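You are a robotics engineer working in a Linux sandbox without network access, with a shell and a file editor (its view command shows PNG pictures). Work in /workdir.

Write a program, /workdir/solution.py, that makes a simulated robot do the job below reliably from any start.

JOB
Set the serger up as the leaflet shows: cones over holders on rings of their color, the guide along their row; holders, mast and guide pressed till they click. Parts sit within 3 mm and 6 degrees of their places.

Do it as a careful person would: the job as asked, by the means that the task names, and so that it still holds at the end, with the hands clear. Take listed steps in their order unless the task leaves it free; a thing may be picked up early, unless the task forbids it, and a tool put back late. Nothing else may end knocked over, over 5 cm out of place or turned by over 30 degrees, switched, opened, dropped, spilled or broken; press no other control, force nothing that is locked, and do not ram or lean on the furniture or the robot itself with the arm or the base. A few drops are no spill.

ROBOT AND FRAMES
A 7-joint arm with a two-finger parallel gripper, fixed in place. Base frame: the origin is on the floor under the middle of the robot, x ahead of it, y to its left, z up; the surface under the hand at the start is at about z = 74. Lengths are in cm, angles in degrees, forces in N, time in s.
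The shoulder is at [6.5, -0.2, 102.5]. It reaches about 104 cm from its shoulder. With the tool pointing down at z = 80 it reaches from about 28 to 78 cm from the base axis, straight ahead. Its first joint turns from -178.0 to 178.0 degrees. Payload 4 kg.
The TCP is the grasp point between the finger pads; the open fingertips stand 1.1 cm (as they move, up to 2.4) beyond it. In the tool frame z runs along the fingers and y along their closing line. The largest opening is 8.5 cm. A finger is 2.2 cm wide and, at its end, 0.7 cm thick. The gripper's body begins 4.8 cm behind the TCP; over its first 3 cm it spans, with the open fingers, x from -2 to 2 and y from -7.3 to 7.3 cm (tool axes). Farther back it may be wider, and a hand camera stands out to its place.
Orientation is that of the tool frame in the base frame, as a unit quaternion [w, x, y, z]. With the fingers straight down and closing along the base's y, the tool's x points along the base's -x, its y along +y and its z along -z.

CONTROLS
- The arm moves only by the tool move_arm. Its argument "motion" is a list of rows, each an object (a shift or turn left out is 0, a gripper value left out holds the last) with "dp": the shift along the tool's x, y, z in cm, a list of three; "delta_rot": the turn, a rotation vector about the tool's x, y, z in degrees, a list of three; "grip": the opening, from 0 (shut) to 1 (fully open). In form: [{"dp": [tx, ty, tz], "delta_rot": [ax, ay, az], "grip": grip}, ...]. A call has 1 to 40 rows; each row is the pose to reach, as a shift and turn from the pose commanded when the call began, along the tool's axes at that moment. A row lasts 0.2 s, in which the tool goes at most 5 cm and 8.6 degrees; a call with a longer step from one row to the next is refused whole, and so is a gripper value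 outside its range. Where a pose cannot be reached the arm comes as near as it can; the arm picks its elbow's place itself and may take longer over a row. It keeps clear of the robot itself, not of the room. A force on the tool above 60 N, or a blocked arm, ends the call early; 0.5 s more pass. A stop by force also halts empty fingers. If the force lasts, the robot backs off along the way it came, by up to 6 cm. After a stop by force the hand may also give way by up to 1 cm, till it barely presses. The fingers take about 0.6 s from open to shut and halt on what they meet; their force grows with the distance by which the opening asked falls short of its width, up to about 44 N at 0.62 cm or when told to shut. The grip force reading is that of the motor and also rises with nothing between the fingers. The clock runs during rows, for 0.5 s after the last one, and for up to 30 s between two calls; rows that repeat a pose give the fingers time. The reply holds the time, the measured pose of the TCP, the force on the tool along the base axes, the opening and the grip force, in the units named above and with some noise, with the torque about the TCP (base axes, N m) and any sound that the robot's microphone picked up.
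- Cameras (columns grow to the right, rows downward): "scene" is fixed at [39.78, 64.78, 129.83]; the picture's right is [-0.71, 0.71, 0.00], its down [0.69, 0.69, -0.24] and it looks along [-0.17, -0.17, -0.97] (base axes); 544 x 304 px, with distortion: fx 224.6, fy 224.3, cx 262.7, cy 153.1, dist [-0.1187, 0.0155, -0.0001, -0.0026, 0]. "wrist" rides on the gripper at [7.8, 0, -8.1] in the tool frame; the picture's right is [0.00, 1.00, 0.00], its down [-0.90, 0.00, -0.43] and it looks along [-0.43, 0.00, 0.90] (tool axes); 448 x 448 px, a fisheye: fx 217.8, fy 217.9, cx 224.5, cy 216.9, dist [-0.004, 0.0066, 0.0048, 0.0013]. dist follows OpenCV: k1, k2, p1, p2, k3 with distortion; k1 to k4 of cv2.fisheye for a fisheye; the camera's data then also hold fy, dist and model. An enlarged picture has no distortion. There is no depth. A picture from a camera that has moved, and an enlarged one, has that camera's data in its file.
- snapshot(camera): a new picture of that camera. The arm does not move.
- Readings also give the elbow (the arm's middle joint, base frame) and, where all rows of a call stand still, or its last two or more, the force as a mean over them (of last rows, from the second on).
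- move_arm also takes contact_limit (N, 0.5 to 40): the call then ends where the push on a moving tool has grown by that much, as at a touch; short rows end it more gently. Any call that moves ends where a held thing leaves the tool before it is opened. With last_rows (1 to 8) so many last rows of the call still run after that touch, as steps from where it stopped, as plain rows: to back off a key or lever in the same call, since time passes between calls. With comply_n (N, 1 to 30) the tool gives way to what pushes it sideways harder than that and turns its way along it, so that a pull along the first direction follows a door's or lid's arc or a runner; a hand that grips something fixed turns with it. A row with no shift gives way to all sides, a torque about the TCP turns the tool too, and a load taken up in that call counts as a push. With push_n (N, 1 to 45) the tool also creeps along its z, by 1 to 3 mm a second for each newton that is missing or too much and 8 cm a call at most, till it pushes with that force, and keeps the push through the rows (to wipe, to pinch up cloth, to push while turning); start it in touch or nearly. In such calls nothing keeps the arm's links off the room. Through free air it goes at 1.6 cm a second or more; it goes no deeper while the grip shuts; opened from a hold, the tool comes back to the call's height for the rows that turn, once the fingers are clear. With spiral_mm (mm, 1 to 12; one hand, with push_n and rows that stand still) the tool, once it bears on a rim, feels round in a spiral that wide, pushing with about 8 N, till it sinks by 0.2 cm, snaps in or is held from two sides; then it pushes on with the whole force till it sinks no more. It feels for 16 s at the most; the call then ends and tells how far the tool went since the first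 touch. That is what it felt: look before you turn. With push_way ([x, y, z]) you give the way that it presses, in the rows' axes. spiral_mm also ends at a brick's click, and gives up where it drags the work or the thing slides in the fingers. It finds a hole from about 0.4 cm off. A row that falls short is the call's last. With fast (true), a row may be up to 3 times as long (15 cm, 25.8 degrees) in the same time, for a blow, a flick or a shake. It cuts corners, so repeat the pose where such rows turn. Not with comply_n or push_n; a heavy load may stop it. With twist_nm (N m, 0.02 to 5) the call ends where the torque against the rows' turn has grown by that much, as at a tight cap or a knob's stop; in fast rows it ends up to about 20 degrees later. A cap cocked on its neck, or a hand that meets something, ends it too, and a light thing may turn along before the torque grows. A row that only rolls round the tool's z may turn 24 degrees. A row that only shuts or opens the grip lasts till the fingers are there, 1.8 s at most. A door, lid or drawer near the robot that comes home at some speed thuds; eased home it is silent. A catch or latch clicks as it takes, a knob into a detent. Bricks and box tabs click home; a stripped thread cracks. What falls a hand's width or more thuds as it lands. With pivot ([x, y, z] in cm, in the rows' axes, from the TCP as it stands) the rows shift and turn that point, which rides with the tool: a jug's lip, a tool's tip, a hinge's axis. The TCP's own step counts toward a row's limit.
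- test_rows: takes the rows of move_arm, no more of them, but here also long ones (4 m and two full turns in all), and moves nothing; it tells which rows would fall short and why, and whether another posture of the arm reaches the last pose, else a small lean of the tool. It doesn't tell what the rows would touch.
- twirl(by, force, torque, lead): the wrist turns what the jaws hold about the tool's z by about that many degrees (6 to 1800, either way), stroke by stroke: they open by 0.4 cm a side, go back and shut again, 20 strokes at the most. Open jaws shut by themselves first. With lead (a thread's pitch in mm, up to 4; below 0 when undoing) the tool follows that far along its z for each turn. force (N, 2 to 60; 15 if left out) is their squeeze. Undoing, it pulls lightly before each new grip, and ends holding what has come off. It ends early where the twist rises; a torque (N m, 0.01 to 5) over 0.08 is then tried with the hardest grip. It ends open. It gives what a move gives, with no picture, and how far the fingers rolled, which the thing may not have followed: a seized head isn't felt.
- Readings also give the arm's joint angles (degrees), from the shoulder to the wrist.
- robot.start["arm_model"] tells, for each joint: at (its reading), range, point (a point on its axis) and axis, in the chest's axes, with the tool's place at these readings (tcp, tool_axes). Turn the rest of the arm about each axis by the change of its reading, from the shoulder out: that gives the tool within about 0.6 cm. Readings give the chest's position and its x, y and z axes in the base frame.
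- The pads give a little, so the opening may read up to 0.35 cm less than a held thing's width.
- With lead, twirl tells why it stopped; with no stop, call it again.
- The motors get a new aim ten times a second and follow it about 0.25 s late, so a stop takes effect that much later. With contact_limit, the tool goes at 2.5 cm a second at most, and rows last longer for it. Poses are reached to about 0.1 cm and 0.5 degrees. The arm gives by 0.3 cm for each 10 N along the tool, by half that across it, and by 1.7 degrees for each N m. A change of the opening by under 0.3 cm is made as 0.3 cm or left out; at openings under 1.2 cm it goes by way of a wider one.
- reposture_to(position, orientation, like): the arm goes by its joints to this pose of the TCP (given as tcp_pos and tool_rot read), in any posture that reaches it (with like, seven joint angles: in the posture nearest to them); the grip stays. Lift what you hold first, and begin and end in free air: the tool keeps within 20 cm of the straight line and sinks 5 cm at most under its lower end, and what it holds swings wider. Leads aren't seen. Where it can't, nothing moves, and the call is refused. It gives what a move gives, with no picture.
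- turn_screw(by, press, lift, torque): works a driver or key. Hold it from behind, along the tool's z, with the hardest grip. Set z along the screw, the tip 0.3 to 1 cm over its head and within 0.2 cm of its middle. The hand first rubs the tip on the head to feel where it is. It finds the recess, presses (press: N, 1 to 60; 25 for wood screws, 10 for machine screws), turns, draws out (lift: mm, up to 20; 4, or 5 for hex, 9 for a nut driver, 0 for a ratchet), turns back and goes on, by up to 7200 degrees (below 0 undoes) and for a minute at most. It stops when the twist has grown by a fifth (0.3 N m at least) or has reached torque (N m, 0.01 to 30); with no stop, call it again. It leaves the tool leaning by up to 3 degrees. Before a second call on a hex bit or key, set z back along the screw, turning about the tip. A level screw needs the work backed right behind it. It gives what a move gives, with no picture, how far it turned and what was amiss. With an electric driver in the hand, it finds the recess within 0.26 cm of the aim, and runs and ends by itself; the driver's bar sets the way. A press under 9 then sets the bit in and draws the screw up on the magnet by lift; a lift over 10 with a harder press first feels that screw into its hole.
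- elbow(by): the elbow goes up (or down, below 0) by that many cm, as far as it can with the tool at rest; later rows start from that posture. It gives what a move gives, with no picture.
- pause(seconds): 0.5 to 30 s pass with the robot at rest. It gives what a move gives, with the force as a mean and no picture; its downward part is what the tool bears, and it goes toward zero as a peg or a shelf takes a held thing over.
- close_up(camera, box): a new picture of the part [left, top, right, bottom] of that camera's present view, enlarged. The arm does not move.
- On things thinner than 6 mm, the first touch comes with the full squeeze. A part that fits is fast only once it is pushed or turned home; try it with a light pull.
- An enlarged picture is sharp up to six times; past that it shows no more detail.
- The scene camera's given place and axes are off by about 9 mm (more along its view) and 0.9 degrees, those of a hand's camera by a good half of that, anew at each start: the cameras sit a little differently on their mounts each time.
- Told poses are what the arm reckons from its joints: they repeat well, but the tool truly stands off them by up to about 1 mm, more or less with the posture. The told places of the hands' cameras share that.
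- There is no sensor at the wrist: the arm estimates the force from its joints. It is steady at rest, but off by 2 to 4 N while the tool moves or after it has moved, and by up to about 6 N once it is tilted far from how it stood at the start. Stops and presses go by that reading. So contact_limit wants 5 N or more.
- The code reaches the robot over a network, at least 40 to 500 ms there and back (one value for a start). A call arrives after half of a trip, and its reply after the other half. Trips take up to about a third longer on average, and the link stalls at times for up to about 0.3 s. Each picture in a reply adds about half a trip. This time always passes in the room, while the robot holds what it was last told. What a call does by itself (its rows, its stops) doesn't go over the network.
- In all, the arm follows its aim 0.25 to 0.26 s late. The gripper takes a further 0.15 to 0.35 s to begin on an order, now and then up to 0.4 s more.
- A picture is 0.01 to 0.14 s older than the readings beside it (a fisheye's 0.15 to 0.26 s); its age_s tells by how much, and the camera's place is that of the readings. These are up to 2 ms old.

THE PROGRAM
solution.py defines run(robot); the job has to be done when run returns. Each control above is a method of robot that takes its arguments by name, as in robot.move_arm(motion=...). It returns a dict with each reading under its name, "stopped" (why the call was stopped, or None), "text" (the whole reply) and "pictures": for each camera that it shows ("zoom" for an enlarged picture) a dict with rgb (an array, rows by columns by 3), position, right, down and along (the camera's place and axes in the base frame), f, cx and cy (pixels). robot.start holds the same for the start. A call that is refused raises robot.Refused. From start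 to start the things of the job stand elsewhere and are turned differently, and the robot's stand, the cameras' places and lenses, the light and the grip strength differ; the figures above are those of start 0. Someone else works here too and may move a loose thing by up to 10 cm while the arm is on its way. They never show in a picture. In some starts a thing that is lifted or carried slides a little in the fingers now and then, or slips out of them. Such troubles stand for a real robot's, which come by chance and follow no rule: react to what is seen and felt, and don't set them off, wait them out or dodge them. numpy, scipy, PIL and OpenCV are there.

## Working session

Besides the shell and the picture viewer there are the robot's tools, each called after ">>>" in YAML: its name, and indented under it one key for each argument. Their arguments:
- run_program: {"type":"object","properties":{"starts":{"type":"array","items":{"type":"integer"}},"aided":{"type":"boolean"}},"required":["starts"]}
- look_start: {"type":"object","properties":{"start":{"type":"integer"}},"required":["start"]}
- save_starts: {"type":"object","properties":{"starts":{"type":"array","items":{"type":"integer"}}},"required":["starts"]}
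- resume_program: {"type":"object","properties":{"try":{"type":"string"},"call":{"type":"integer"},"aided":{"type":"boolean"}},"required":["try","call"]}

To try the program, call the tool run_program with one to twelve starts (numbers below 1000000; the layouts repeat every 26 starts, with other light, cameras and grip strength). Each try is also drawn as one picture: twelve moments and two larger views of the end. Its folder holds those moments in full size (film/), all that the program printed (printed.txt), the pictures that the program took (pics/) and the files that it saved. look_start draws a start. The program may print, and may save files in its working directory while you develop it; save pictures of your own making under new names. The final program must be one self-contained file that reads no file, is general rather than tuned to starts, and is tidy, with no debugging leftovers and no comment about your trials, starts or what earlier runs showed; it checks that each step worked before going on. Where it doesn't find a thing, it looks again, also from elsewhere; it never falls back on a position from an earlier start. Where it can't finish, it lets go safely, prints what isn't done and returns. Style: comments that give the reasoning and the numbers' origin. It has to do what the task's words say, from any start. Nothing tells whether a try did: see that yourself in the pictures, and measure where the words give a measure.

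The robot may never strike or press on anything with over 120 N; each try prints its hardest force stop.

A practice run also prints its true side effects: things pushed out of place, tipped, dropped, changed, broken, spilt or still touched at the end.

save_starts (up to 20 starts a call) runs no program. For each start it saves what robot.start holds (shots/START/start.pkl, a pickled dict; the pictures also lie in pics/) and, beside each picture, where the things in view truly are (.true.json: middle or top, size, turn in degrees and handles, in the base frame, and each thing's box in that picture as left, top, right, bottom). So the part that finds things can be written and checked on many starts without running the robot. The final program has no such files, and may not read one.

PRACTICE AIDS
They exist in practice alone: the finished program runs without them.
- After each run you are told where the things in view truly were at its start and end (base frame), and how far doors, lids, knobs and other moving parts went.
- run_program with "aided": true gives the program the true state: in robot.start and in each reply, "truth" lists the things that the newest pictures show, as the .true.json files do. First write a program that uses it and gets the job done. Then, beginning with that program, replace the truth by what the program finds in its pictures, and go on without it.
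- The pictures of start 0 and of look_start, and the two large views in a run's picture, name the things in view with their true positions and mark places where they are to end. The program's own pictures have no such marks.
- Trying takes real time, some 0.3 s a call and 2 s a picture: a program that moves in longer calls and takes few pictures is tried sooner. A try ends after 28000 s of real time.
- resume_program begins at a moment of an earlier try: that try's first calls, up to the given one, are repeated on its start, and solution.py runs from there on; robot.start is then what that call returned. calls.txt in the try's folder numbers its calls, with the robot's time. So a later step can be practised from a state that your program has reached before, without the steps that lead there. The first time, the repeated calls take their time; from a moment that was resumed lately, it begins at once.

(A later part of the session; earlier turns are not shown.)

```bash
cd /workdir && cat dev/p6_bench.py
```

```text
# ---------------------------------------------------------------- planning

OVERHEAD = TABLE + 37        # 8 cm over the tallest thing, the guide on its mast
LEANS = (0, 10, -10, 20, -20, 30, 36)        # the farthest parts are only reached with a lean
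ROBOT_BASE = chain((*SHOULDER[:2], 70, 9), (*SHOULDER[:2], 110, 9), 8)
MAST_IN_BLOCK = shift(z=BLOCK_HEIGHT - MAST_FOOT)
PINS = np.vstack([chain((x, 0, PLATE, 0.5), (x, 0, PIN_TOP - 0.4, 0.5), 5) for x in RING_X])


def arm_balls(pose, opening):
    wrist, elbow = wrist_and_elbow(pose)
    return np.vstack([carry_balls(pose, np.vstack([finger_balls(opening), HAND_BALLS])),
                      chain((*wrist, 5), (*elbow, 5.5), 6)])


def raised(pose, z):
    """The pose lifted to at least that height; as far as it has to be, it is drawn toward the
    robot and, failing that, straightened."""
    point, outward = np.r_[pose[:2, 3], max(z, pose[2, 3])], turn(z=azimuth(pose))[:3, 0]
    heading, lean, roll = hand_angles(pose)
    poses = (hand_pose(point + way * outward, heading, share * lean, share * roll)
             for share, way in product((1, 0.5, 0), sorted(range(-30, 30, 2), key=abs)))
    return next(filter(reachable, poses), hand_pose(point, heading, lean, roll))


def through(corners, *steps):
    return [pose for pair in zip(corners, corners[1:]) for pose in between(*pair, *steps)]


def vantage(spot):
    """A pose over everything from which the hand points at the spot."""
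    poses = [hand_pose(spot, bearing(spot - SHOULDER), lean)
             @ shift(z=(spot[2] - OVERHEAD) / np.cos(np.radians(lean)))
             for lean in (15, 20, 5, 28, -5, 36)]
    return next(filter(reachable, poses), raised(poses[0], OVERHEAD))


def grasps(kind, pose):
    """The ways to grip a part: a cost, the hand's pose in the part's frame, and a key that is
    the same for those that differ only by a turn about a round part's axis."""
    fingers = finger_balls(kind.width)
    steep = [sign * lean for lean in kind.steep for sign in (1, -1) if fallen(pose)]
    for lean, (point, heading, cost) in product([*LEANS, *steep], kind.holds):
        # The grasp rises with the lean, so that the fingertips' lower corner keeps its height.
        angle = np.radians(abs(lean))
        rise = 1.1 * np.sin(angle) - kind.depth * (1 - np.cos(angle))
        grasp = shift(z=rise) @ hand_pose(point, heading, lean) @ shift(z=kind.depth - fingertip(kind.width))
        hand = pose @ grasp
        if abs(hand[2, 1]) > 0.35 or hand[2, 2] > -0.4:      # one finger would be under the part
            continue
        balls = carry_balls(hand, fingers)
        lift = max(0, TABLE + 0.1 - min(balls[:, 2] - balls[:, 3]))
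        grasp = inv(pose) @ shift(z=lift) @ hand
        if distances(carry_balls(grasp, HAND_BALLS), kind.balls).min() > 0:
            cost += 3 * abs(lean) + 200 * lift + 500 * abs(hand[2, 1])
            yield cost, grasp, (lean, point, kind.period and heading)


class Bench:
    """What is known of the things on the table, and which poses and paths keep clear of them."""

    def __init__(self):
        self.serger = None
        self.leaflet, self.block = Part(LEAFLET, 'white'), Part(BLOCK, 'brown')
        self.mast, self.guide, self.catcher = Part(MAST, 'steel'), Part(GUIDE, 'white'), Part(CATCHER, 'teal')
        self.cones = [Part(CONE, colour) for colour in COLOURS]
        self.holders = [Part(HOLDER, 'black') for _ in COLOURS]
        # Tall things first: once found, they can't be taken for the small ones.
        self.parts = [self.leaflet, self.block, self.mast, *self.cones, self.catcher, self.guide,
                      *self.holders]

    def set_serger(self, serger):
        self.serger = serger
        for holder, cone, x in zip(self.holders, self.cones, RING_X):
            holder.seat = cone.seat = serger @ shift(x, 0, PLATE)
        self.mast.seat = serger @ shift(*SOCKET) @ shift(z=-MAST_FOOT)
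        self.guide.seat = self.mast.seat @ shift(z=MAST_SHOULDER)
        self.catcher.seat = serger @ shift(*TRAY)

    def clearances(self, balls, without=None):
        """Each ball's distance from the nearest thing on the table, or from the robot's base."""
        others = np.vstack([ROBOT_BASE, carry_balls(self.serger, PINS)] + [
            carry_balls(part.pose, part.kind.balls)
            for part in self.parts if part is not without and part.pose is not None])
        local = carry(inv(self.serger), balls[:, :3])[:, None]
        outside = np.maximum(SERGER_BOXES[:, ::2] - local, local - SERGER_BOXES[:, 1::2])
        to_serger = norm(np.maximum(outside, 0), axis=2).min(axis=1) - balls[:, 3]
        return np.minimum(distances(balls, others), to_serger)

    def cost(self, part, place, grasp, slack=0.0):
        """How awkward it is to come straight down on the part at that place, with that grasp.
        The balls are a few millimetres too large; `slack` is how far they may overlap."""
        pose = place @ grasp
        if pose[2, 2] > 0.2 * slack - 0.48 or not (reachable(pose) and reachable(shift(z=9) @ pose)):
            return np.inf
        balls = arm_balls(pose, part.kind.width + GAPE)
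        if min(balls[:, 2] - balls[:, 3]) < TABLE - slack:
            return np.inf
        room = np.min([self.clearances(balls + (0, 0, z, 0), part) for z in range(0, 27, 3)], axis=0)
        if room.min() < -slack:
            return np.inf
        sight = chain((*(pose @ CAMERA)[:3, 3], 0.5), (*place[:3, 3], 0.5), 20)[:14]
        return (10 * np.sum(np.maximum(2 - room, 0) ** 3)
                + 300 * (self.clearances(sight, part).min() < 0)
                + abs(wrap(hand_angles(pose)[0] - azimuth(pose))) / 10)

    def best_turn(self, part, place, grasp, slack=0.0):
        """Of the turns that look the same, the one in which the part is easiest to put there."""
        places = [place @ turn(z=spin) for spin in range(0, 360, part.kind.period or 15)]
        return min(((self.cost(part, turned, grasp, slack), turned) for turned in places),
                   key=itemgetter(0))

    def best_grasp(self, part, start, goal):
        """The least cost of taking the part from start to goal, and the hand's pose in its frame."""
        least, best, at_goal = np.inf, None, {}
        for cost, grasp, likeness in grasps(part.kind, start):
            cost += 100 * sum(gap(start @ grasp, other)[1] < 25 for other in part.tried)
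            cost += self.cost(part, start, grasp, slack=0.3) if cost < least else 0
            if cost < least:
                if likeness not in at_goal:
                    at_goal[likeness], _ = self.best_turn(part, goal, grasp)
                if cost + at_goal[likeness] < least:
                    least, best = cost + at_goal[likeness], grasp
        return least, best

    def rests(self, part, fall=None):
        """Where the part can be set down, nearest first: spots that parts have left are on the table."""
        if part is self.mast and fall is None:
            return [part.home if self.block.pose is None else self.block.pose @ MAST_IN_BLOCK]
        homes = [other.home[:2, 3] for other in self.parts[3:] if other.home is not None]
        spots = homes + [(a + b) / 2 for a, b in combinations(homes, 2)]
        stances = part.kind.stances(fall)
        rests = []
        for spot in sorted(spots, key=lambda spot: norm(spot - part.last_seen[:2])):
            if all(norm(spot - part.kind.middle(rest)[:2]) > 6 for rest in rests):
                poses = [shift(*spot, TABLE) @ stance for stance in stances[::max(1, len(stances) // 4)]]
                rests += [pose for pose in poses
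                          if self.clearances(carry_balls(pose, part.kind.balls), part).min() > 1.5]
        return rests

    def best_way(self, part, start):
        """Straight to the seat or, if that is awkward, first to a rest where it can be gripped
        better: the whole cost, and the grasp and goal of the first move."""
        least, grasp = self.best_grasp(part, start, part.seat)
        goal, rests = part.seat, self.rests(part)[:8] if least > 150 else []
        if fallen(start) and part.kind.rights_from:
            rests += self.rests(part, turn(y=part.kind.rights_from))[:16]
        for rest in rests:
            cost, other = self.best_grasp(part, start, rest)
            if cost < least and not fallen(start):
                cost += 50 + self.best_grasp(part, rest, part.seat)[0]
            if cost < least - 20:
                least, grasp, goal = cost, other, rest
        return least, grasp, goal

    def plan(self, part):
        """The next grasp and goal. A part that can't be set up from where it lies is moved first."""
        _, grasp, goal = self.best_way(part, part.pose)
        if grasp is not None:
            return grasp, goal
        for rest in self.rests(part, part.kind.falls[0]) if fallen(part.pose) else []:
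            _, grasp = self.best_grasp(part, part.pose, rest)
            if grasp is not None and self.best_way(part, rest)[0] < np.inf:
                return grasp, rest
        raise Setback('there is no room for the hand')

    def route(self, start, goal, opening, part=None, hold=None, lowest=0.0):
        """Up, across and down, no higher than it takes to clear everything by 2.5 cm; where no
        way gives that much, the one with the most room. A part is carried round things rather
        than over them: from low down it comes to no harm if it slips."""
        def room(pose):
            if wrist_and_elbow(pose) is None:
                return -np.inf
            balls = arm_balls(pose, opening)
            if part is not None:
                balls = np.vstack([balls, carry_balls(pose @ hold, part.kind.balls)])
            return self.clearances(balls, part).min()

        def allowance(pose):
            """Near a goal that is itself tight, the way can't be wide."""
            return max(0, tightness - 0.25 * norm(pose[:2, 3] - goal[:2, 3]))

        tightness = min(2.8 - room(goal), 1.7)
        detours = [[]] + [[shift(*way) @ goal] for way in lathe((0, 13))[::4] if part is not None]
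        best, needed = None, 0.8
        for z, detour in product(np.arange(max(lowest, min(start[2, 3], goal[2, 3])), TABLE + 58, 3), detours):
            stops = [raised(pose, z) for pose in (start, *detour, goal)]
            corners = stops[:1] + [raised(pose, 0) for pose in through(stops, 8, 14)]
            if not all(reachable(pose) and room(pose) + allowance(pose) > needed for pose in corners):
                continue
            spare = min(room(pose) + allowance(pose) for pose in through(corners, 2, 4))
            rise, fall = between(start, corners[0]), between(corners[-1], goal)
            if spare > needed and min(map(room, rise + fall)) > min(0, room(rise[0]), room(goal)) - 0.5:
                # The arm lags, so the two sharp corners are held for a row.
                best, needed = rise + corners[:1] + through(corners) + corners[-1:] + fall, min(spare + 0.3, 2.5)
                if spare > 2.5:
                    break
        if best is None:
            raise Setback('there is no free way')
        return best


# ---------------------------------------------------------------- looking

# Spots to look at, in the serger's frame: behind the rings, in front, then all around.
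SEARCH_SPOTS = ((16, 24), (-6, 10), (0, 42), (0, -40), (20, 0), (-16, 28), (-16, -8), (-14, -34),
                (20, -32), (0, -64), (0, 64))
SCAN_RADIUS = 27
# The share of an outline that lies on edges is 0.7 to 0.9 for a part (the mast, which mirrors
# the table, gives 0.2 less), up to 0.3 on the bare table and up to 0.6 in clutter.
FOUND = 0.45


def found_anew(kind):
    return FOUND if kind is MAST else 0.65


class Eyes:
    """Keeps the bench's knowledge up to date with the wrist camera."""

    def __init__(self, robot, arm, bench):
        self.robot, self.arm, self.bench = robot, arm, bench
        self.mount, self.cast = np.eye(4), np.ones(3)
        self.lens = View(robot.start['pictures']['wrist'], self.mount)
        self.lens.told = inv(arm.pose) @ self.lens.told          # so it projects from the tool's frame
        self.lens.remount(self.mount)

    def look(self, points=None, margin=0.0):
        """The whole fisheye picture, or an enlargement of the points with `margin` cm around."""
        if points is None:
            picture = self.robot.snapshot(camera='wrist')['pictures']['wrist']
        else:
            points = carry(inv(self.arm.pose), points)
            size = min(self.lens.rgb.shape[:2]) - 1
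            pixels = np.clip(self.lens.project(points), 0, size)
            border = self.lens.focal[0] * margin / norm(points - self.lens.eye, axis=1).min()
            half = np.clip(np.ptp(pixels, axis=0).max() / 2 + border, size / 12, size / 2)
            middle = np.clip((pixels.min(axis=0) + pixels.max(axis=0)) / 2, half, size - half)
            box = np.r_[middle - half, middle + half].round().astype(int).tolist()
            picture = self.robot.close_up(camera='wrist', box=box)['pictures']['zoom']
        view = View(picture, self.mount)
        globe = lathe((-0.7, 0.7), (0, 1), (0.7, 0.7))[::4]
        for ball in carry_balls(self.arm.pose, np.vstack([finger_balls(self.arm.opening), HAND_BALLS[:2]])):
            view.cover(ball[:3] + ball[3] * globe)
        return view

    def find_serger(self):
        """Looks around from high up until the rings show, then calibrates on them."""
        self.arm.follow([shift(z=z) @ self.arm.pose
                         for z in np.linspace(0, OVERHEAD + 7 - self.arm.pose[2, 3], 10)[1:]])
        lookouts = [hand_pose(SHOULDER + carry(turn(z=around), (45, 0, 14)), around, 20)
                    for around in (25, -25, 65, 0, 45, -55, 95)]
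        self.arm.unwind(lookouts[0])
        for lookout in lookouts:
            self.arm.go(lookout)
            rough = spot_rings(self.look())
            if rough is not None and self.calibrate(rough):
                return
        raise Setback("the serger's rings are nowhere to be seen")

    def calibrate(self, rough):
        """Views with different turns of the hand tell the mount's error from the serger's pose."""
        views = []
        for eye, heading, lean in (((-2, 6, 48), 10, 25), ((0, 8, 42), -80, 10),
                                   ((-8, 4, 42), 0, 30), ((0, 3, 42), 95, 15)):
            self.arm.go(raised(rough @ hand_pose(eye, heading, lean) @ shift(*-CAMERA[:3, 3]), 0))
            views.append(self.look(carry(rough, slab(31, 8, PLATE, PLATE)), 1.5))
        serger, mount, agreeing = fit_rings(views, rough, self.mount, (1.0, 0.6, 0.35), True)
        if agreeing < 600:                   # of 1152
            return False
        self.bench.set_serger(serger)
        self.mount = mount
        self.lens.remount(mount)
        plate = carry(serger, [lathe((PLATE, 1.9)) + (x, 0, 0) for x in RING_X])
        grey = np.median([lookup(view.rgb, view.project(plate)) for view in views], axis=(0, 1, 2))
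        self.cast = grey / grey.mean() / PLATE_GREY
        return True

    def inspect(self, kind, pose, play):
        return fit_outline([self.look(kind.corners(pose), play[0] + 0.5)], kind, pose, play)

    def inspect_loose(self, kind, pose, needed=FOUND):
        """The exact pose of a part that rests near `pose`; None if there is none."""
        size = kind.length(pose)
        reach, spin = max(1.2, size / 12), 100 / size * bool(kind.period or fallen(pose))
        pose, share = self.inspect(kind, pose, (reach, reach, 0, 0, 0, spin))
        return pose if share > needed else None

    def hover(self, spot):
        arm, goal = self.arm, vantage(spot)
        try:
            arm.follow(self.bench.route(arm.pose, goal, arm.opening, lowest=OVERHEAD))
        finally:                             # over many moves the elbow drifts to the side
            if abs(arm.reply['joint angles'][2]) > 50 and arm.pose[2, 3] > OVERHEAD - 1:
                arm.unwind(goal)
        if arm.opening < FULL_OPENING - 0.5:
            arm.grip(FULL_OPENING)           # open fingers hide the least

    def overview(self, spot, radius):
        """A picture of the table around a spot. Parts that have left their places are forgotten."""
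        bench = self.bench
        view = self.look(spot + lathe((0, radius)))
        for box in SERGER_BOXES:
            view.cover(carry(bench.serger, box_corners(box)))
        known = [part for part in bench.parts if part.pose is not None]
        shapes = [silhouette(view, part.kind, part.pose) for part in known]
        alone = view.clear * (np.sum(shapes, axis=0) == 1)
        for part, shape in zip(known, shapes):
            corners = view.project(part.kind.corners(part.pose))
            if (part.seated or part.kind in (MAST, LEAFLET) or norm((part.last_seen - spot)[:2]) > radius
                    or corners.min() < 0 or corners.max() > len(shape) or alone[shape > 0].mean() < 0.7):
                continue
            coloured, _ = colour_layers(view, self.cast, part.paint)
            if np.average(coloured, weights=alone * shape) < 0.6:
                part.update(self.inspect_loose(part.kind, part.pose))
        if bench.block.pose is None and not bench.mast.seated:
            bench.mast.update(None)
        return view

    def find_upright(self, part, view, spot):
        bench, kind, stances, radius = self.bench, part.kind, part.kind.stances(), SCAN_RADIUS
        if part is bench.leaflet:            # it stands behind the parts and faces the robot's side
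            stances = [turn(z=bearing(bench.serger[:, 0]) - yaw) @ stances[0] for yaw in range(54, 127, 4)]
            spot, radius = carry(bench.serger, (28, 25, 0)), 22
        if part is bench.mast:               # steel mirrors the table, but it can only stand in a hole
            holes = [] if bench.block.pose is None else [bench.block.pose @ MAST_IN_BLOCK, part.seat]
            poses = [hole for hole in holes if norm(hole[:3, 3] - spot) < radius]
        else:
            poses = sightings(view, colour_layers(view, self.cast, part.paint), kind, stances, spot, radius)
        poses = (self.inspect_loose(kind, pose, found_anew(kind)) for pose in islice(poses, 3))
        return next((pose for pose in poses if pose is not None), None)

    def find_fallen(self, part, view, spot):
        """A part that lies on its side, or on something else."""
        kind = part.kind
        sides = [kind.stances(fall) for fall in [None] * (kind is not MAST) + list(kind.falls)]
        layers = colour_layers(view, self.cast, part.paint)
        for rough in islice(sightings(view, layers, kind, sum(sides, []), spot, SCAN_RADIUS), 2):
            pose, share = self.survey(part, sides, rough)
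            if share > FOUND + 0.1:          # small tilts and heights are the fit's own errors
                if tilt_of(pose) < 7:
                    pose = shift(*pose[:3, 3]) @ turn(z=bearing(pose[:, 0]))
                height = kind.corners(pose)[:, 2].min() - TABLE
                return shift(z=-height) @ pose if height < 0.7 else pose
        return None

    def survey(self, part, sides, rough):
        """Views from three sides give a part's height and tilt as well."""
        kind, middle = part.kind, np.r_[part.kind.middle(rough)[:2], TABLE]
        views, guesses = [], [rough]
        for offset in lathe((0, 12))[::12]:
            self.hover(middle + offset)
            view = self.look(kind.corners(rough), 5)
            for other in self.bench.parts:
                if other.pose is not None and other.kind.corners(other.pose)[:, 2].max() > TABLE + 10:
                    view.clear *= 1 - silhouette(view, other.kind, other.pose)
            views.append(view)
            layers = colour_layers(view, self.cast, part.paint)
            for height, stances in product((0, PLATE), sides):
                guesses += islice(sightings(view, layers, kind, shift(z=height) @ stances, middle, 4), 1)
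        # Colour hardly tells a part's two ends apart; edges do.
        guesses += [shift(*kind.middle(pose)) @ turn(z=180) @ shift(*-kind.middle(pose)) @ pose
                    for pose in guesses]
        fits = [fit_outline(views, kind, pose, (1.5, 1.5, 2, 15, 15, 15)) for pose in guesses]
        return fit_outline(views, kind, max(fits, key=itemgetter(1))[0], (0.7, 0.7, 1, 6, 6, 6))

    def scan(self, spot, thorough):
        """Looks down on a spot and finds the missing parts around it; fallen ones if `thorough`."""
        self.hover(spot)
        view = self.overview(spot, SCAN_RADIUS)
        for part in sorted(self.bench.parts, key=lambda part: part.pose is None):
            # In a single view, a guide that has dropped on its side passes for an upright one.
            if part.pose is None and not (part.tried and part.kind is GUIDE):
                part.update(self.find_upright(part, view, spot))
            if part.pose is None and thorough and part.kind.falls:
                part.update(self.find_fallen(part, view, spot))
            if part.pose is not None:
                view.clear *= 1 - silhouette(view, part.kind, part.pose)

    def search(self, wanted=None):
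        """Scans one spot after the other until all parts are found: first where the wanted part
        and the missing ones were last seen, then ever farther from there."""
        bench = self.bench
        near = [part.last_seen for part in bench.parts[2:]
                if part.home is not None and (part is wanted or part.pose is None)]
        far = sorted((carry(bench.serger, (x, y, 0)) for x, y in SEARCH_SPOTS),
                     key=lambda spot: min((norm(spot - other) for other in near), default=0))
        needed = bench.parts if wanted is None else bench.parts[2:]
        for spots, thorough in product((near, far), (False, True)):
            for spot in spots:
                with suppress(Setback):
                    self.scan(spot, thorough)
                if all(part.pose is not None for part in needed):
                    return
```

```bash
cd /workdir && cat dev/p7_job.py
```

```text
# ---------------------------------------------------------------- the job

SETBACKS = 8                 # as many are put up with in each step of the leaflet
# Where a part is tried on its pin or socket, whose chamfers take up about a millimetre.
PROBES = np.vstack([np.zeros((2, 3)), lathe((0, 0.15))[::6], lathe((0, 0.3))[::3]])


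class Job:
    def __init__(self, robot):
        self.robot = robot
        self.arm, self.bench = Arm(robot), Bench()
        self.eyes = Eyes(robot, self.arm, self.bench)
        self.hold = None                     # the held part's pose in the tool's frame

    def pick(self, part, grasp):
        arm, bench, eyes, kind = self.arm, self.bench, self.eyes, part.kind

        def above(height):
            """A fallen part is come at along the fingers, as one may have to go into its opening."""
            pose = part.pose @ grasp
            return pose @ shift(z=height / pose[2, 2]) if fallen(part.pose) else shift(z=height) @ pose

        part.tried.append(above(0))
        # At this height the fingertips are still 1.5 cm over the part.
        hover = kind.corners(part.pose)[:, 2].max() + 4 - above(0)[2, 3]
        arm.grip(kind.width + GAPE)
        arm.follow(bench.route(arm.pose, raised(above(hover + 5), 0), arm.opening))
        # Someone may have moved things meanwhile, so each step down begins with a new look.
        for height in (hover, 0):
            known = [other for other in bench.parts if other.pose is not None]
            eyes.overview(part.last_seen, 18)
            if part.pose is not None:
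                part.update(eyes.inspect_loose(kind, part.pose))
            if any(other.pose is None for other in known):
                raise Setback('things are no longer where they were')
            if arm.feel(above(height)) > 0.4:
                part.update(None)
                raise Setback('the hand met something on its way down')
        arm.settle(above(0))
        arm.grip(0)
        if not 0.4 * kind.width < arm.opening < kind.width + 0.6:
            part.update(None)
            raise Setback('the fingers did not close on it')
        self.hold, arm.held_width = inv(arm.pose) @ part.pose, arm.opening
        arm.go(shift(z=6) @ arm.pose, step=1.5)      # enough to draw a cone off a holder's pin
        self.measure_hold(kind)

    def measure_hold(self, kind):
        """Finds the part in the fingers. A narrow fit is the most exact; wider ones show a slide."""
        pose, pads = self.arm.pose @ self.hold, self.arm.pose @ shift(z=1)
        views = [self.eyes.look(kind.corners(pose), 1.0)]
        if kind in (MAST, GUIDE):            # long parts: enlarge the end that has to fit
            views.append(self.eyes.look(carry(pose, lathe((0, 1.5), (3, 1.5))), 0.5))
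        spin, sway = bool(kind.period), kind in (MAST, CATCHER)
        best, most = pose, 0.0
        for play in ((0.25, 0.25, 0.1, sway, sway, 2 * spin), (1.0, 0.25, 1.2, 2, 8, 4 * spin),
                     (2.0, 0.25, 2.5, 5, 30, 6 * spin)):
            fitted, share = fit_outline(views, kind, pose, play, pads)
            if share > most + 0.08:
                best, most = fitted, share
        if most < 0.35:
            raise Setback('it cannot be made out in the fingers')
        self.hold = inv(self.arm.pose) @ best
        return best

    def measure_seat(self, kind, seat, pose):
        """Seen from where the part's pose was just measured, so that the camera's errors cancel."""
        view = self.eyes.look(kind.landmark.corners(seat), 1.0)
        view.clear *= 1 - silhouette(view, kind, pose)
        seen, share = fit_outline([view], kind.landmark, seat, (0.5, 0.5, 0, 0, 0, 0))
        return seen if share > FOUND else seat

    def carry_over(self, part, place):
        """Takes the part to just over a place; returns the place in the turn that suits the hand."""
        arm, bench, kind = self.arm, self.bench, part.kind
        cost, place = bench.best_turn(part, place, inv(self.hold), slack=0.5)
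        if cost == np.inf:
            raise Setback('there is no room for the hand at its place')
        over = shift(z=kind.entry + 3.5) @ place @ inv(self.hold)
        hanging = TABLE + 2 + norm(self.hold[:3, 3])         # a lying part swings down as it is set up
        arm.follow(bench.route(arm.pose, over, arm.opening, part, self.hold, hanging))
        self.measure_hold(kind)
        return place

    def push(self, force, rows=8, **options):
        down = -self.arm.pose[2, :3]
        self.arm.send([self.arm.pose] * rows, push_n=force, push_way=down.tolist(), **options)

    def enter(self, kind, seat):
        """Lowers the part a little past the top of its pin or socket, feeling around if it catches."""
        arm = self.arm
        for x, y, _ in PROBES if kind is MAST else PROBES[1::4]:
            goal = shift(x, y, kind.entry + 0.6) @ seat @ inv(self.hold)
            arm.go(goal, step=1.0)
            arm.settle(goal, self.hold[:3, 3])
            # The spiral is no use on the mast: its foot sticks while the hand circles.
            if arm.feel(shift(z=-1.5) @ arm.pose, step=0.2) > 0.4 and kind is not MAST:
                self.push(8, spiral_mm=5)
            offset = (inv(seat) @ self.measure_hold(kind))[:3, 3]
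            if offset[2] < kind.entry - 0.5 and norm(offset[:2]) < 0.8:
                return
            arm.go(shift(z=kind.entry + 0.6 - offset[2]) @ arm.pose, step=1.0)
        raise Setback('it does not go into its place')

    def lower(self, place):
        """Down until the part bears on something; 0.25 cm past its place give about 7 N."""
        height = (self.arm.pose @ self.hold)[2, 3] - place[2, 3]
        self.arm.feel(shift(z=-height - 0.25) @ self.arm.pose, step=0.3)

    def press(self):
        """Presses ever harder, up to the 45 N that a push fit may take (task), until it clicks."""
        for force in (18, 30, 40, 45):
            if not self.arm.clicked:
                self.push(force)
        if not self.arm.clicked:             # the reading may be 6 N high; 0.25 cm more add 8 N
            self.arm.send([shift(z=-0.25) @ self.arm.pose] * 4)
        self.push(2, rows=6)                 # takes the strain off the arm

    def let_go(self):
        self.arm.grip(self.arm.opening + 1.3)
        self.hold = None
        self.arm.go(raised(self.arm.pose, min(self.arm.pose[2, 3] + 9, OVERHEAD + 2)), step=2.0)

    def seat(self, part):
        kind = part.kind
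        seat = self.carry_over(part, part.seat)
        seat = self.measure_seat(kind, seat, self.arm.pose @ self.hold)
        self.arm.clicked = False
        self.enter(kind, seat)
        self.lower(seat)
        if kind.clicks:
            self.press()
        part.update(seat)
        self.let_go()
        self.check(part, seat)

    def check(self, part, seat):
        """With the hand off it. Holder, pin, socket and tray leave under 3 mm of play, so a part
        is near enough once it is down in its place: the limit of 0.6 cm is for the camera's error."""
        kind = part.kind
        pose, share = self.eyes.inspect(kind, seat, (0.7, 0.7, 1.0, 3, 3, 6 * bool(kind.period)))
        part.update(pose if share > FOUND else None)
        if part.pose is None:
            raise Setback('it is not where it was put')
        if kind.clicks and not self.arm.clicked:
            raise Setback('it has not clicked')
        miss = inv(seat) @ pose
        angle = max(tilt_of(miss), abs(bearing(miss[:, 0])) * bool(kind.period))
        if angle > 5 or not (kind.clicks or norm(miss[:3, 3]) < 0.6):
            raise Setback('it does not sit true')
        part.seated = True

    def set_down(self, part, rest):
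        rest = self.carry_over(part, rest)
        if part.kind is MAST:
            self.enter(MAST, rest)
        else:
            self.arm.go(shift(z=1.5) @ rest @ inv(self.hold), step=1.5)
        self.lower(rest)
        part.update(rest)
        part.update(None)                    # it may settle a little, so it is looked for anew
        self.let_go()

    def free_the_hand(self, part):
        """After a setback: sets down what is still held, and backs away."""
        for rest in self.bench.rests(part) if self.arm.held_width else []:
            with suppress(Setback, self.robot.Refused):
                return self.set_down(part, rest)
            if not self.arm.held_width:
                break
        with suppress(Setback, self.robot.Refused):
            if self.arm.held_width:          # no rest was reached: down onto whatever is below
                self.arm.feel(shift(z=TABLE - self.arm.pose[2, 3]) @ self.arm.pose)
        if self.hold is not None:
            part.update(self.arm.pose @ self.hold)
            part.update(None)
        with suppress(Setback, self.robot.Refused):
            self.let_go()

    def attempt(self, part):
        self.eyes.search(part)
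        if part.pose is None:
            raise Lost(f'the {part} is nowhere to be seen')
        grasp, goal = self.bench.plan(part)
        self.pick(part, grasp)
        if goal is part.seat:
            self.seat(part)
        else:
            self.set_down(part, goal)

    def install(self, parts):
        """One step of the leaflet. A part that gives trouble waits until the others have had
        their turn, since they may be what is in its way."""
        queue = list(parts)
        for _ in range(len(parts) + SETBACKS):
            part = queue.pop(0)
            try:
                self.attempt(part)
            except (Setback, self.robot.Refused) as setback:
                print(f'{part}: {setback}')
                self.free_the_hand(part)
            if not part.seated:
                queue.append(part)
            if not queue:
                return
        raise Lost(f'the {queue[0]} could not be seated')

    def work(self):
        bench = self.bench
        self.eyes.find_serger()
        self.eyes.search()
        # The row is filled from its far end, so the hand never has to reach over a seated cone.
        for parts in (bench.holders[::-1], bench.cones[::-1], [bench.mast], [bench.guide], [bench.catcher]):
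            self.install(parts)
        self.eyes.hover(bench.catcher.home[:3, 3])


def run(robot):
    job = Job(robot)
    try:
        job.work()
    except (Lost, Setback, robot.Refused) as reason:
        print(f'Stopped: {reason}.')
    missing = [str(part) for part in job.bench.parts if part.kind.holds and not part.seated]
    print('Not in place: ' + ', '.join(missing) if missing else 'The serger is set up.')
```

>>> run_program:
  starts: [52,53,54,55,56,57,58,59,60,61,62,63]
  aided: true

```text
start 52: the program ran to its end; ended at 598 s after 408 calls; force stops 0; side effects: none; picture: runs/028_start52/film.png
truly, at the start (base frame, cm): serger cone middle [9.2, 78.3, 79.6], turned 28.0 degrees; serger cone middle [10.4, 64.3, 79.6], turned -37.0 degrees; serger cone middle [11.0, 46.4, 79.6], turned 48.0 degrees; serger cone middle [17.5, 55.6, 79.6], turned 43.0 degrees; trim catcher middle [65.6, 27.8, 76.5], turned 20.0 degrees; cone holder middle [-1.7, 66.0, 76.0], turned 37.0 degrees; cone holder middle [21.8, 45.1, 76.0], turned -30.0 degrees; cone holder middle [52.5, 58.2, 76.0], turned -32.0 degrees; cone holder middle [30.1, 53.3, 76.0], turned -51.0 degrees; thread mast middle [24.8, 69.8, 87.0], turned -48.0 degrees; thread guide middle [69.1, 8.8, 75.2], turned 33.0 degrees; mast block middle [24.8, 69.8, 75.7], turned -48.0 degrees
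truly, at the end (base frame, cm): serger cone middle [27.4, 36.0, 82.8], turned -32.0 degrees; serger cone middle [32.8, 41.4, 82.8], turned -67.0 degrees; serger cone middle [38.2, 46.7, 82.8], turned 49.0 degrees; serger cone middle [43.6, 52.1, 82.8], turned 43.0 degrees; trim catcher middle [48.8, 19.6, 77.5], turned 45.0 degrees; thread mast middle [38.9, 40.7, 89.8], turned -151.0 degrees; thread guide middle [38.9, 40.7, 101.5], turned -135.0 degrees
holder: things are no longer where they were
The serger is set up.

start 53: the program ran to its end; ended at 853 s after 459 calls; force stops 0; side effects: none; picture: runs/028_start53/film.png
truly, at the start (base frame, cm): serger cone middle [40.2, 24.3, 79.6], turned -55.0 degrees; serger cone middle [67.7, 36.5, 79.6], turned 62.0 degrees; serger cone middle [42.0, 43.1, 79.6], turned 38.0 degrees; serger cone middle [54.4, 36.4, 79.6], turned -39.0 degrees; trim catcher middle [53.2, -51.1, 76.5], turned 37.0 degrees; cone holder middle [46.1, 9.8, 76.0], turned 124.0 degrees; cone holder middle [51.5, 20.1, 76.0], turned -15.0 degrees; cone holder middle [61.0, 11.2, 76.0], turned 38.0 degrees; cone holder middle [71.3, 9.4, 76.0], turned -147.0 degrees; thread mast middle [63.1, 24.5, 87.0], turned -95.0 degrees; thread guide middle [50.3, -35.0, 75.2], turned 0.0 degrees; mast block middle [63.1, 24.5, 75.7], turned -95.0 degrees
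truly, at the end (base frame, cm): serger cone middle [44.9, 0.9, 82.8], turned -84.0 degrees; serger cone middle [52.6, 1.0, 82.8], turned 35.0 degrees; serger cone middle [60.1, 1.0, 82.8], turned 38.0 degrees; serger cone middle [67.7, 1.1, 82.8], turned -23.0 degrees; trim catcher middle [48.3, -25.9, 77.5], turned 1.0 degrees; thread mast middle [56.3, -3.7, 89.8], turned -30.0 degrees; thread guide middle [56.3, -3.7, 101.5], turned 0.0 degrees
trim catcher: it slipped out of the fingers
trim catcher: it slipped out of the fingers
trim catcher: it slipped out of the fingers
The serger is set up.

start 54: the program ran to its end; ended at 665 s after 384 calls; force stops 0; side effects: none; picture: runs/028_start54/film.png
truly, at the start (base frame, cm): serger cone middle [91.6, 5.5, 79.6], turned 178.0 degrees; serger cone middle [70.9, 14.0, 79.6], turned 119.0 degrees; serger cone middle [57.8, 1.4, 79.6], turned -35.0 degrees; serger cone middle [79.7, 8.7, 79.6], turned -149.0 degrees; trim catcher middle [39.1, -53.5, 76.5], turned -152.0 degrees; cone holder middle [53.3, -7.8, 76.0], turned 77.0 degrees; cone holder middle [58.0, 13.4, 76.0], turned 146.0 degrees; cone holder middle [62.4, -13.6, 76.0], turned 91.0 degrees; cone holder middle [78.2, -8.7, 76.0], turned 119.0 degrees; thread mast middle [73.8, -0.2, 87.0], turned -136.0 degrees; thread guide middle [45.0, -45.3, 75.2], turned 142.0 degrees
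truly, at the end (base frame, cm): serger cone middle [46.6, -9.9, 82.8], turned 103.0 degrees; serger cone middle [52.0, -15.3, 82.8], turned 109.0 degrees; serger cone middle [57.4, -20.6, 82.8], turned -35.0 degrees; serger cone middle [62.7, -26.0, 82.8], turned 136.0 degrees; trim catcher middle [30.2, -31.2, 77.5], turned 136.0 degrees; thread mast middle [51.3, -21.2, 89.8], turned -90.0 degrees; thread guide middle [51.3, -21.2, 101.5], turned 135.0 degrees
yellow cone: it slipped out of the fingers
The serger is set up.

start 55: the program ran to its end; ended at 751 s after 414 calls; force stops 0; side effects: none; picture: runs/028_start55/film.png
truly, at the start (base frame, cm): serger cone middle [11.8, 41.6, 79.6], turned -103.0 degrees; serger cone middle [6.1, 78.9, 79.6], turned 1.0 degrees; serger cone middle [26.4, 62.2, 79.6], turned 120.0 degrees; serger cone middle [0.1, 69.7, 79.6], turned 33.0 degrees; trim catcher middle [70.3, 19.2, 76.5], turned -90.0 degrees; cone holder middle [6.1, 56.0, 76.0], turned -24.0 degrees; cone holder middle [0.5, 50.2, 76.0], turned 27.0 degrees; cone holder middle [-10.8, 68.6, 76.0], turned 121.0 degrees; cone holder middle [17.4, 52.1, 76.0], turned -33.0 degrees; thread mast middle [15.0, 69.5, 87.0], turned -35.0 degrees; thread guide middle [54.1, 21.2, 75.2], turned -137.0 degrees
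truly, at the end (base frame, cm): serger cone middle [20.4, 35.9, 82.8], turned -105.0 degrees; serger cone middle [25.8, 41.4, 82.8], turned -40.0 degrees; serger cone middle [31.1, 46.8, 82.8], turned 136.0 degrees; serger cone middle [36.5, 52.2, 82.8], turned -72.0 degrees; trim catcher middle [41.8, 19.5, 77.5], turned 45.0 degrees; thread mast middle [31.8, 40.7, 89.8], turned -150.0 degrees; thread guide middle [31.8, 40.7, 101.5], turned 45.0 degrees
blue cone: it slipped out of the fingers
The serger is set up.

start 56: the program ran to its end; ended at 1133 s after 593 calls; force stops 0; side effects: none; picture: runs/028_start56/film.png
truly, at the start (base frame, cm): serger cone middle [48.6, 46.4, 79.6], turned 168.0 degrees; serger cone middle [36.1, 51.3, 79.6], turned 159.0 degrees; serger cone middle [35.7, 40.9, 79.6], turned 62.0 degrees; serger cone middle [64.4, 52.9, 79.6], turned 177.0 degrees; trim catcher middle [46.4, -22.1, 76.5], turned 130.0 degrees; cone holder middle [51.5, 25.5, 76.0], turned 139.0 degrees; cone holder middle [38.3, 24.4, 76.0], turned -15.0 degrees; cone holder middle [53.6, 37.1, 76.0], turned -96.0 degrees; cone holder middle [66.5, 30.0, 76.0], turned -108.0 degrees; thread mast middle [64.1, 41.7, 87.0], turned -96.0 degrees; thread guide middle [62.5, -22.2, 75.2], turned 112.0 degrees
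truly, at the end (base frame, cm): serger cone middle [40.0, 16.0, 82.8], turned 152.0 degrees; serger cone middle [47.6, 16.0, 82.8], turned 149.0 degrees; serger cone middle [55.1, 15.9, 82.8], turned 44.0 degrees; serger cone middle [62.8, 16.0, 82.8], turned 111.0 degrees; trim catcher middle [43.3, -10.8, 77.5], turned 1.0 degrees; thread mast middle [51.3, 11.3, 89.8], turned -26.0 degrees; thread guide middle [51.3, 11.3, 101.5], turned 180.0 degrees
holder: it slipped out of the fingers
The serger is set up.

start 57: the program ran to its end; ended at 655 s after 393 calls; force stops 0; side effects: none; picture: runs/028_start57/film.png
truly, at the start (base frame, cm): serger cone middle [43.6, 45.7, 79.6], turned -133.0 degrees; serger cone middle [52.9, 34.1, 79.6], turned -110.0 degrees; serger cone middle [32.6, 43.9, 79.6], turned 130.0 degrees; serger cone middle [63.6, 58.3, 79.6], turned 103.0 degrees; trim catcher middle [47.6, -24.3, 76.5], turned -144.0 degrees; cone holder middle [43.3, 35.8, 76.0], turned 160.0 degrees; cone holder middle [30.1, 16.4, 76.0], turned -26.0 degrees; cone holder middle [52.2, 60.8, 76.0], turned 129.0 degrees; cone holder middle [67.8, 39.9, 76.0], turned 42.0 degrees; thread mast middle [58.2, 46.4, 87.0], turned -81.0 degrees; thread guide middle [53.7, -13.6, 75.2], turned 2.0 degrees
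truly, at the end (base frame, cm): serger cone middle [40.0, 21.0, 82.8], turned -149.0 degrees; serger cone middle [47.6, 21.1, 82.8], turned -95.0 degrees; serger cone middle [55.2, 20.9, 82.8], turned 116.0 degrees; serger cone middle [62.7, 20.8, 82.8], turned 44.0 degrees; trim catcher middle [43.3, -5.7, 77.5], turned -178.0 degrees; thread mast middle [51.3, 16.3, 89.8], turned -30.0 degrees; thread guide middle [51.3, 16.3, 101.5], turned 0.0 degrees
The serger is set up.

start 58: the program ran to its end; ended at 577 s after 368 calls; force stops 0; side effects: none; picture: runs/028_start58/film.png
truly, at the start (base frame, cm): serger cone middle [42.4, 58.8, 79.6], turned 34.0 degrees; serger cone middle [42.4, 26.6, 79.6], turned 116.0 degrees; serger cone middle [66.6, 45.1, 79.6], turned 15.0 degrees; serger cone middle [42.8, 48.5, 79.6], turned 131.0 degrees; trim catcher middle [40.0, -32.1, 76.5], turned 33.0 degrees; cone holder middle [54.7, 23.2, 76.0], turned -121.0 degrees; cone holder middle [32.8, 40.2, 76.0], turned -151.0 degrees; cone holder middle [66.8, 26.0, 76.0], turned -98.0 degrees; cone holder middle [63.7, 36.3, 76.0], turned 170.0 degrees; thread mast middle [51.4, 37.0, 87.0], turned -90.0 degrees; mast block middle [51.4, 37.0, 75.7], turned -90.0 degrees
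truly, at the end (base frame, cm): serger cone middle [39.9, 16.1, 82.8], turned 3.0 degrees; serger cone middle [47.6, 16.1, 82.8], turned 101.0 degrees; serger cone middle [55.1, 16.1, 82.8], turned -30.0 degrees; serger cone middle [62.7, 16.1, 82.8], turned 102.0 degrees; trim catcher middle [43.3, -10.8, 77.5], turned 1.0 degrees; thread mast middle [51.3, 11.3, 89.8], turned -45.0 degrees; thread guide middle [51.3, 11.3, 101.5], turned 0.0 degrees
The serger is set up.

start 59: the program ran to its end; ended at 578 s after 380 calls; force stops 0; side effects: none; picture: runs/028_start59/film.png
truly, at the start (base frame, cm): serger cone middle [58.0, 53.4, 79.6], turned -15.0 degrees; serger cone middle [34.2, 44.9, 79.6], turned -23.0 degrees; serger cone middle [48.1, 43.3, 79.6], turned 94.0 degrees; serger cone middle [40.9, 35.0, 79.6], turned 2.0 degrees; trim catcher middle [38.8, -32.2, 76.5], turned -129.0 degrees; cone holder middle [33.9, 23.7, 76.0], turned 129.0 degrees; cone holder middle [47.4, 26.6, 76.0], turned 9.0 degrees; cone holder middle [51.0, 18.1, 76.0], turned 3.0 degrees; cone holder middle [60.3, 19.4, 76.0], turned 37.0 degrees; thread mast middle [57.9, 32.2, 87.0], turned -67.0 degrees; thread guide middle [49.6, -21.5, 75.2], turned 12.0 degrees; mast block middle [57.9, 32.2, 75.7], turned -67.0 degrees; leaflet middle [78.4, 30.1, 87.3], turned -88.0 degrees
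truly, at the end (base frame, cm): serger cone middle [40.0, 11.0, 82.8], turned -60.0 degrees; serger cone middle [47.5, 11.0, 82.8], turned -68.0 degrees; serger cone middle [55.1, 10.9, 82.8], turned 93.0 degrees; serger cone middle [62.8, 11.0, 82.8], turned 2.0 degrees; trim catcher middle [43.3, -15.8, 77.5], turned -179.0 degrees; thread mast middle [51.3, 6.3, 89.8], turned -14.0 degrees; thread guide middle [51.3, 6.3, 101.5], turned -180.0 degrees
The serger is set up.

start 60: the program ran to its end; ended at 659 s after 430 calls; force stops 0; side effects: none; picture: runs/028_start60/film.png
truly, at the start (base frame, cm): serger cone middle [62.7, -1.6, 79.6], turned -129.0 degrees; serger cone middle [86.6, -6.1, 79.6], turned -140.0 degrees; serger cone middle [65.2, -18.7, 79.6], turned -168.0 degrees; serger cone middle [77.6, 3.4, 79.6], turned -34.0 degrees; trim catcher middle [25.0, -59.2, 76.5], turned 39.0 degrees; cone holder middle [71.0, 12.2, 76.0], turned 2.0 degrees; cone holder middle [55.2, -10.5, 76.0], turned -140.0 degrees; cone holder middle [70.2, -27.1, 76.0], turned -67.0 degrees; cone holder middle [72.1, -6.8, 76.0], turned -41.0 degrees; thread mast middle [82.7, -15.1, 87.0], turned -133.0 degrees; thread guide middle [31.0, -50.2, 75.2], turned 142.0 degrees
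truly, at the end (base frame, cm): serger cone middle [46.6, -17.0, 82.8], turned -144.0 degrees; serger cone middle [51.9, -22.3, 82.8], turned -170.0 degrees; serger cone middle [57.3, -27.8, 82.8], turned -153.0 degrees; serger cone middle [62.7, -33.1, 82.8], turned -3.0 degrees; trim catcher middle [30.0, -38.2, 77.5], turned 134.0 degrees; thread mast middle [51.3, -28.3, 89.8], turned 119.0 degrees; thread guide middle [51.3, -28.3, 101.5], turned -45.0 degrees
blue cone: things are no longer where they were
guide: it does not sit true
The serger is set up.

start 61: the program ran to its end; ended at 667 s after 426 calls; force stops 0; side effects: none; picture: runs/028_start61/film.png
truly, at the start (base frame, cm): serger cone middle [61.6, 58.9, 79.6], turned 109.0 degrees; serger cone middle [52.4, 33.9, 79.6], turned -90.0 degrees; serger cone middle [48.3, 45.7, 79.6], turned -61.0 degrees; serger cone middle [45.9, 56.0, 79.6], turned 109.0 degrees; trim catcher middle [56.3, -34.5, 76.5], turned -66.0 degrees; cone holder middle [37.5, 27.0, 76.0], turned 48.0 degrees; cone holder middle [71.0, 26.0, 76.0], turned -106.0 degrees; cone holder middle [46.9, 23.0, 76.0], turned -2.0 degrees; cone holder middle [60.7, 29.1, 76.0], turned 95.0 degrees; thread mast middle [59.9, 44.3, 87.0], turned -53.0 degrees; thread guide middle [60.8, -17.6, 75.2], turned 3.0 degrees
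truly, at the end (base frame, cm): serger cone middle [40.0, 15.9, 82.8], turned 69.0 degrees; serger cone middle [47.6, 15.9, 82.8], turned -104.0 degrees; serger cone middle [55.2, 16.1, 82.8], turned -62.0 degrees; serger cone middle [62.8, 16.0, 82.8], turned 93.0 degrees; trim catcher middle [43.3, -10.8, 77.5], turned 179.0 degrees; thread mast middle [51.3, 11.3, 89.8], turned 6.0 degrees; thread guide middle [51.3, 11.3, 101.5], turned -180.0 degrees
holder: things are no longer where they were
The serger is set up.

start 62: the program ran to its end; ended at 626 s after 385 calls; force stops 0; side effects: none; picture: runs/028_start62/film.png
truly, at the start (base frame, cm): serger cone middle [28.7, 56.9, 79.6], turned -38.0 degrees; serger cone middle [15.4, 52.4, 79.6], turned -72.0 degrees; serger cone middle [22.4, 43.9, 79.6], turned 8.0 degrees; serger cone middle [22.9, 63.3, 79.6], turned -42.0 degrees; trim catcher middle [70.7, -2.9, 76.5], turned -33.0 degrees; cone holder middle [46.3, 59.9, 76.0], turned -4.0 degrees; cone holder middle [39.1, 44.3, 76.0], turned -126.0 degrees; cone holder middle [4.7, 60.2, 76.0], turned 170.0 degrees; cone holder middle [19.0, 78.5, 76.0], turned 81.0 degrees; thread mast middle [31.5, 71.0, 87.0], turned -44.0 degrees; mast block middle [31.5, 71.0, 75.7], turned -44.0 degrees
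truly, at the end (base frame, cm): serger cone middle [38.1, 32.5, 82.8], turned -69.0 degrees; serger cone middle [43.5, 37.9, 82.8], turned -102.0 degrees; serger cone middle [48.8, 43.3, 82.8], turned 22.0 degrees; serger cone middle [54.2, 48.6, 82.8], turned -58.0 degrees; trim catcher middle [59.5, 15.9, 77.5], turned 45.0 degrees; thread mast middle [49.5, 37.2, 89.8], turned -150.0 degrees; thread guide middle [49.5, 37.2, 101.5], turned 46.0 degrees
holder: things are no longer where they were
The serger is set up.

start 63: the program ran to its end; ended at 598 s after 376 calls; force stops 0; side effects: none; picture: runs/028_start63/film.png
truly, at the start (base frame, cm): serger cone middle [19.5, 53.9, 79.6], turned -146.0 degrees; serger cone middle [8.1, 48.8, 79.6], turned -140.0 degrees; serger cone middle [47.0, 54.6, 79.6], turned -128.0 degrees; serger cone middle [12.6, 59.0, 79.6], turned -134.0 degrees; trim catcher middle [56.8, 4.8, 76.5], turned 39.0 degrees; cone holder middle [-3.4, 58.0, 76.0], turned 90.0 degrees; cone holder middle [20.9, 26.8, 76.0], turned -19.0 degrees; cone holder middle [29.6, 47.5, 76.0], turned -128.0 degrees; cone holder middle [36.9, 61.0, 76.0], turned 78.0 degrees; thread mast middle [23.2, 71.4, 87.0], turned -75.0 degrees; thread guide middle [67.3, 24.1, 75.2], turned 119.0 degrees
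truly, at the end (base frame, cm): serger cone middle [23.9, 32.4, 82.8], turned -160.0 degrees; serger cone middle [29.3, 37.9, 82.8], turned -170.0 degrees; serger cone middle [34.6, 43.1, 82.8], turned -98.0 degrees; serger cone middle [40.1, 48.5, 82.8], turned -149.0 degrees; trim catcher middle [45.3, 16.0, 77.5], turned 46.0 degrees; thread mast middle [35.4, 37.2, 89.8], turned -180.0 degrees; thread guide middle [35.4, 37.2, 101.5], turned -135.0 degrees
The serger is set up.
```

```bash
cd /workdir && cat dev/ar.sh dev/lg.sh dev/hook.py; grep -n -i "setback\|sit true\|slipped" runs/028_start60/log.txt runs/028_start53/log.txt runs/028_start56/log.txt | head -20
```

```text
# ar.sh RUN pattern nth before after
n=$(grep -n -- "$2" /workdir/runs/$1/log.txt | sed -n "$3p" | cut -d: -f1)
sed -n "$((n-$4)),$((n+$5))p" /workdir/runs/$1/log.txt | grep -vE "hover|let_go|settle" | sed -E "s/(_inst>)?install>//; s/_carry>//; s/ j3=-?[0-9]+//; s/\{'contact_limit': 7.0\}//; s/'stopped': 'stopped in //; s/ +/ /g; s/, /,/g; s/\[ /[/g; s/ \]/]/g; s/moved.*truth/truth/; s/moved.*//; s/ [0-9]+s / /; s/(pic [0-9]+).*/\1/" | cut -c1-150 | awk '/ pic /{printf "%s",$0; next} {print}'
# lg.sh RUN from to : condensed log between two call numbers
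awk -v a=$2 -v b=$3 '/^  #/{n=substr($1,2)+0} n>=a&&n<=b' /workdir/runs/$1/log.txt | grep -v " pic " | sed -E "s/install>//; s/ j3=-?[0-9]+//; s/\{'contact_limit': 7.0\}//; s/'stopped': 'stopped in //; s/ +/ /g; s/, /,/g; s/\[ /[/g; s/ \]/]/g" | cut -c1-${4:-170}


# ================= development hooks
import pickle as _pk, time as _tm
_LOG=[]
_OUT=open('log.txt','w',buffering=1)
_print=print
def _log(*a): _print(*a,file=_OUT)
def print(*a): _print(*a); _log('>>>',*a)
class _Spy:
    def __init__(s,r): s._r=r; s.start=r.start; s.Refused=r.Refused; s.n=0; s.last=r.start; s.truth=r.start.get('truth'); s.seen={}
    def __getattr__(s,name):
        f=getattr(s._r,name)
        def call(**k):
            import sys
            r=f(**k); s.n+=1
            st=[]; fr=sys._getframe(1)
            while fr and fr.f_code.co_name not in('run','_run'): st.append(fr.f_code.co_name); fr=fr.f_back
            st='>'.join([x for x in st[::-1] if x not in('send','follow','<lambda>','<genexpr>','work','attempt')])
            if r.get('truth') is not None: s.truth=r['truth']
            if 'tcp_pos' in r:
                s.last=r
                ex={a:b for a,b in r.items() if a not in('time_s','tcp_pos','tool_rot','ft_force','ft_torque','grip_width','finger_force','joint angles','elbow','chest position','chest axes','text','pictures','truth','mean force') and not a.startswith(('joints allow','stopped in')) and b is not None}
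                if 'stopped' in ex: ex['stopped']=ex['stopped'].replace('the force on the tool changed by as much as was asked','TOUCH').split('; the commanded')[0]
                T=shift(); T[:3,:3]=Rotation.from_quat(np.roll(r['tool_rot'],-1)).as_matrix()
                _log(f"  #{s.n} {r['time_s']:.0f}s {st} p{r['tcp_pos']} a{np.round(hand_angles(T),1).tolist()} F{r['ft_force']} w{r['grip_width']} f{r['finger_force']:.0f} j3={r['joint angles'][2]:.0f}",{a:b for a,b in k.items() if a not in('motion','position','orientation','like','push_way')} or '',ex or '')
            for c,p in (r.get('pictures') or {}).items():
                p=dict(p); p['rgb']=cv2.imencode('.jpg',np.asarray(p['rgb'])[...,::-1],[1,97,cv2.IMWRITE_JPEG_SAMPLING_FACTOR,cv2.IMWRITE_JPEG_SAMPLING_FACTOR_444])[1]
                J=_JOB[0] if _JOB else None
                p.update(n=s.n,tag=st,truth=r.get('truth'),tcp=s.last['tcp_pos'],rot=s.last['tool_rot'],w=s.last['grip_width'],mount=J.eyes.mount,serger=J.bench.serger,white=J.eyes.cast,parts=[(q.kind.name,q.paint,q.pose,q.seated) for q in J.bench.parts],fits=[])
                _LOG.append(p); _log(f"  #{s.n} pic {len(_LOG)-1} {st}")
            return r
        return call
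_JOB=[]
_fo=fit_outline
_NM={'holder':'cone holder','cone':'serger cone','mast':'thread mast','guide':'thread guide'}
def fit_outline(views,kind,pose,play,frame=None):
    F,sh=_fo(views,kind,pose,play,frame); J=_JOB[0]
    for v,p in zip(views,_LOG[-len(views):]):
        P,_=outline(v,kind,F); p['fits'].append((v.project(carry(F,P)),np.full(len(P),sh>FOUND))); p.setdefault('args',[]).append((kind.name,pose,play,frame,F,sh,len(views)))
    ts=[t for t in (J.robot.truth or []) if t['name']==_NM.get(kind.name,kind.name)]; c=np.vstack(kind.pieces); c=carry(F,(c.min(0)+c.max(0))/2); tr=''
    if ts: t=min(ts,key=lambda t:norm(c-t['centre'])); tr=f"truth off {c-t['centre']} tilt {t['tilt']}"
    B=inv(J.arm.pose) if frame is not None else np.eye(4)
    _log(f"     fit {kind.name} {sh:.2f} at {(inv(J.bench.serger)@F)[:3,3]} tilt {tilt_of(F):.1f} moved {(B@F-B@pose)[:3,3]} {Rotation.from_matrix((B@F@inv(B@pose))[:3,:3]).as_rotvec(degrees=True).round(1)} {tr}")
    return F,sh
_init=Job.__init__
def _i(s,*a): _JOB.append(s); _init(s,*a)
Job.__init__=_i
_run=run
def run(robot):
    np.set_printoptions(precision=2,suppress=True,linewidth=200)
    try: _run(_Spy(robot))
    finally: _pk.dump(_LOG,open('log.pkl','wb')); _log('cpu %.0f'%_tm.process_time())
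_chk=Job.check
def _c(s,part,seat):
    import sys
    def tr(fr,ev,arg):
        if fr.f_code is not _chk.__code__: return None
        if ev in('return','exception') and 'miss' in fr.f_locals: _log('     miss',part.kind.name,fr.f_locals['miss'][:3,3],'%.1f'%fr.f_locals.get('angle',-1))
        return tr
    sys.settrace(tr)
    try: _chk(s,part,seat)
    finally: sys.settrace(None)
Job.check=_c
runs/028_start60/log.txt:524:>>> guide: it does not sit true
runs/028_start53/log.txt:515:>>> trim catcher: it slipped out of the fingers
runs/028_start53/log.txt:624:>>> trim catcher: it slipped out of the fingers
runs/028_start53/log.txt:649:>>> trim catcher: it slipped out of the fingers
runs/028_start56/log.txt:79:>>> holder: it slipped out of the fingers
```

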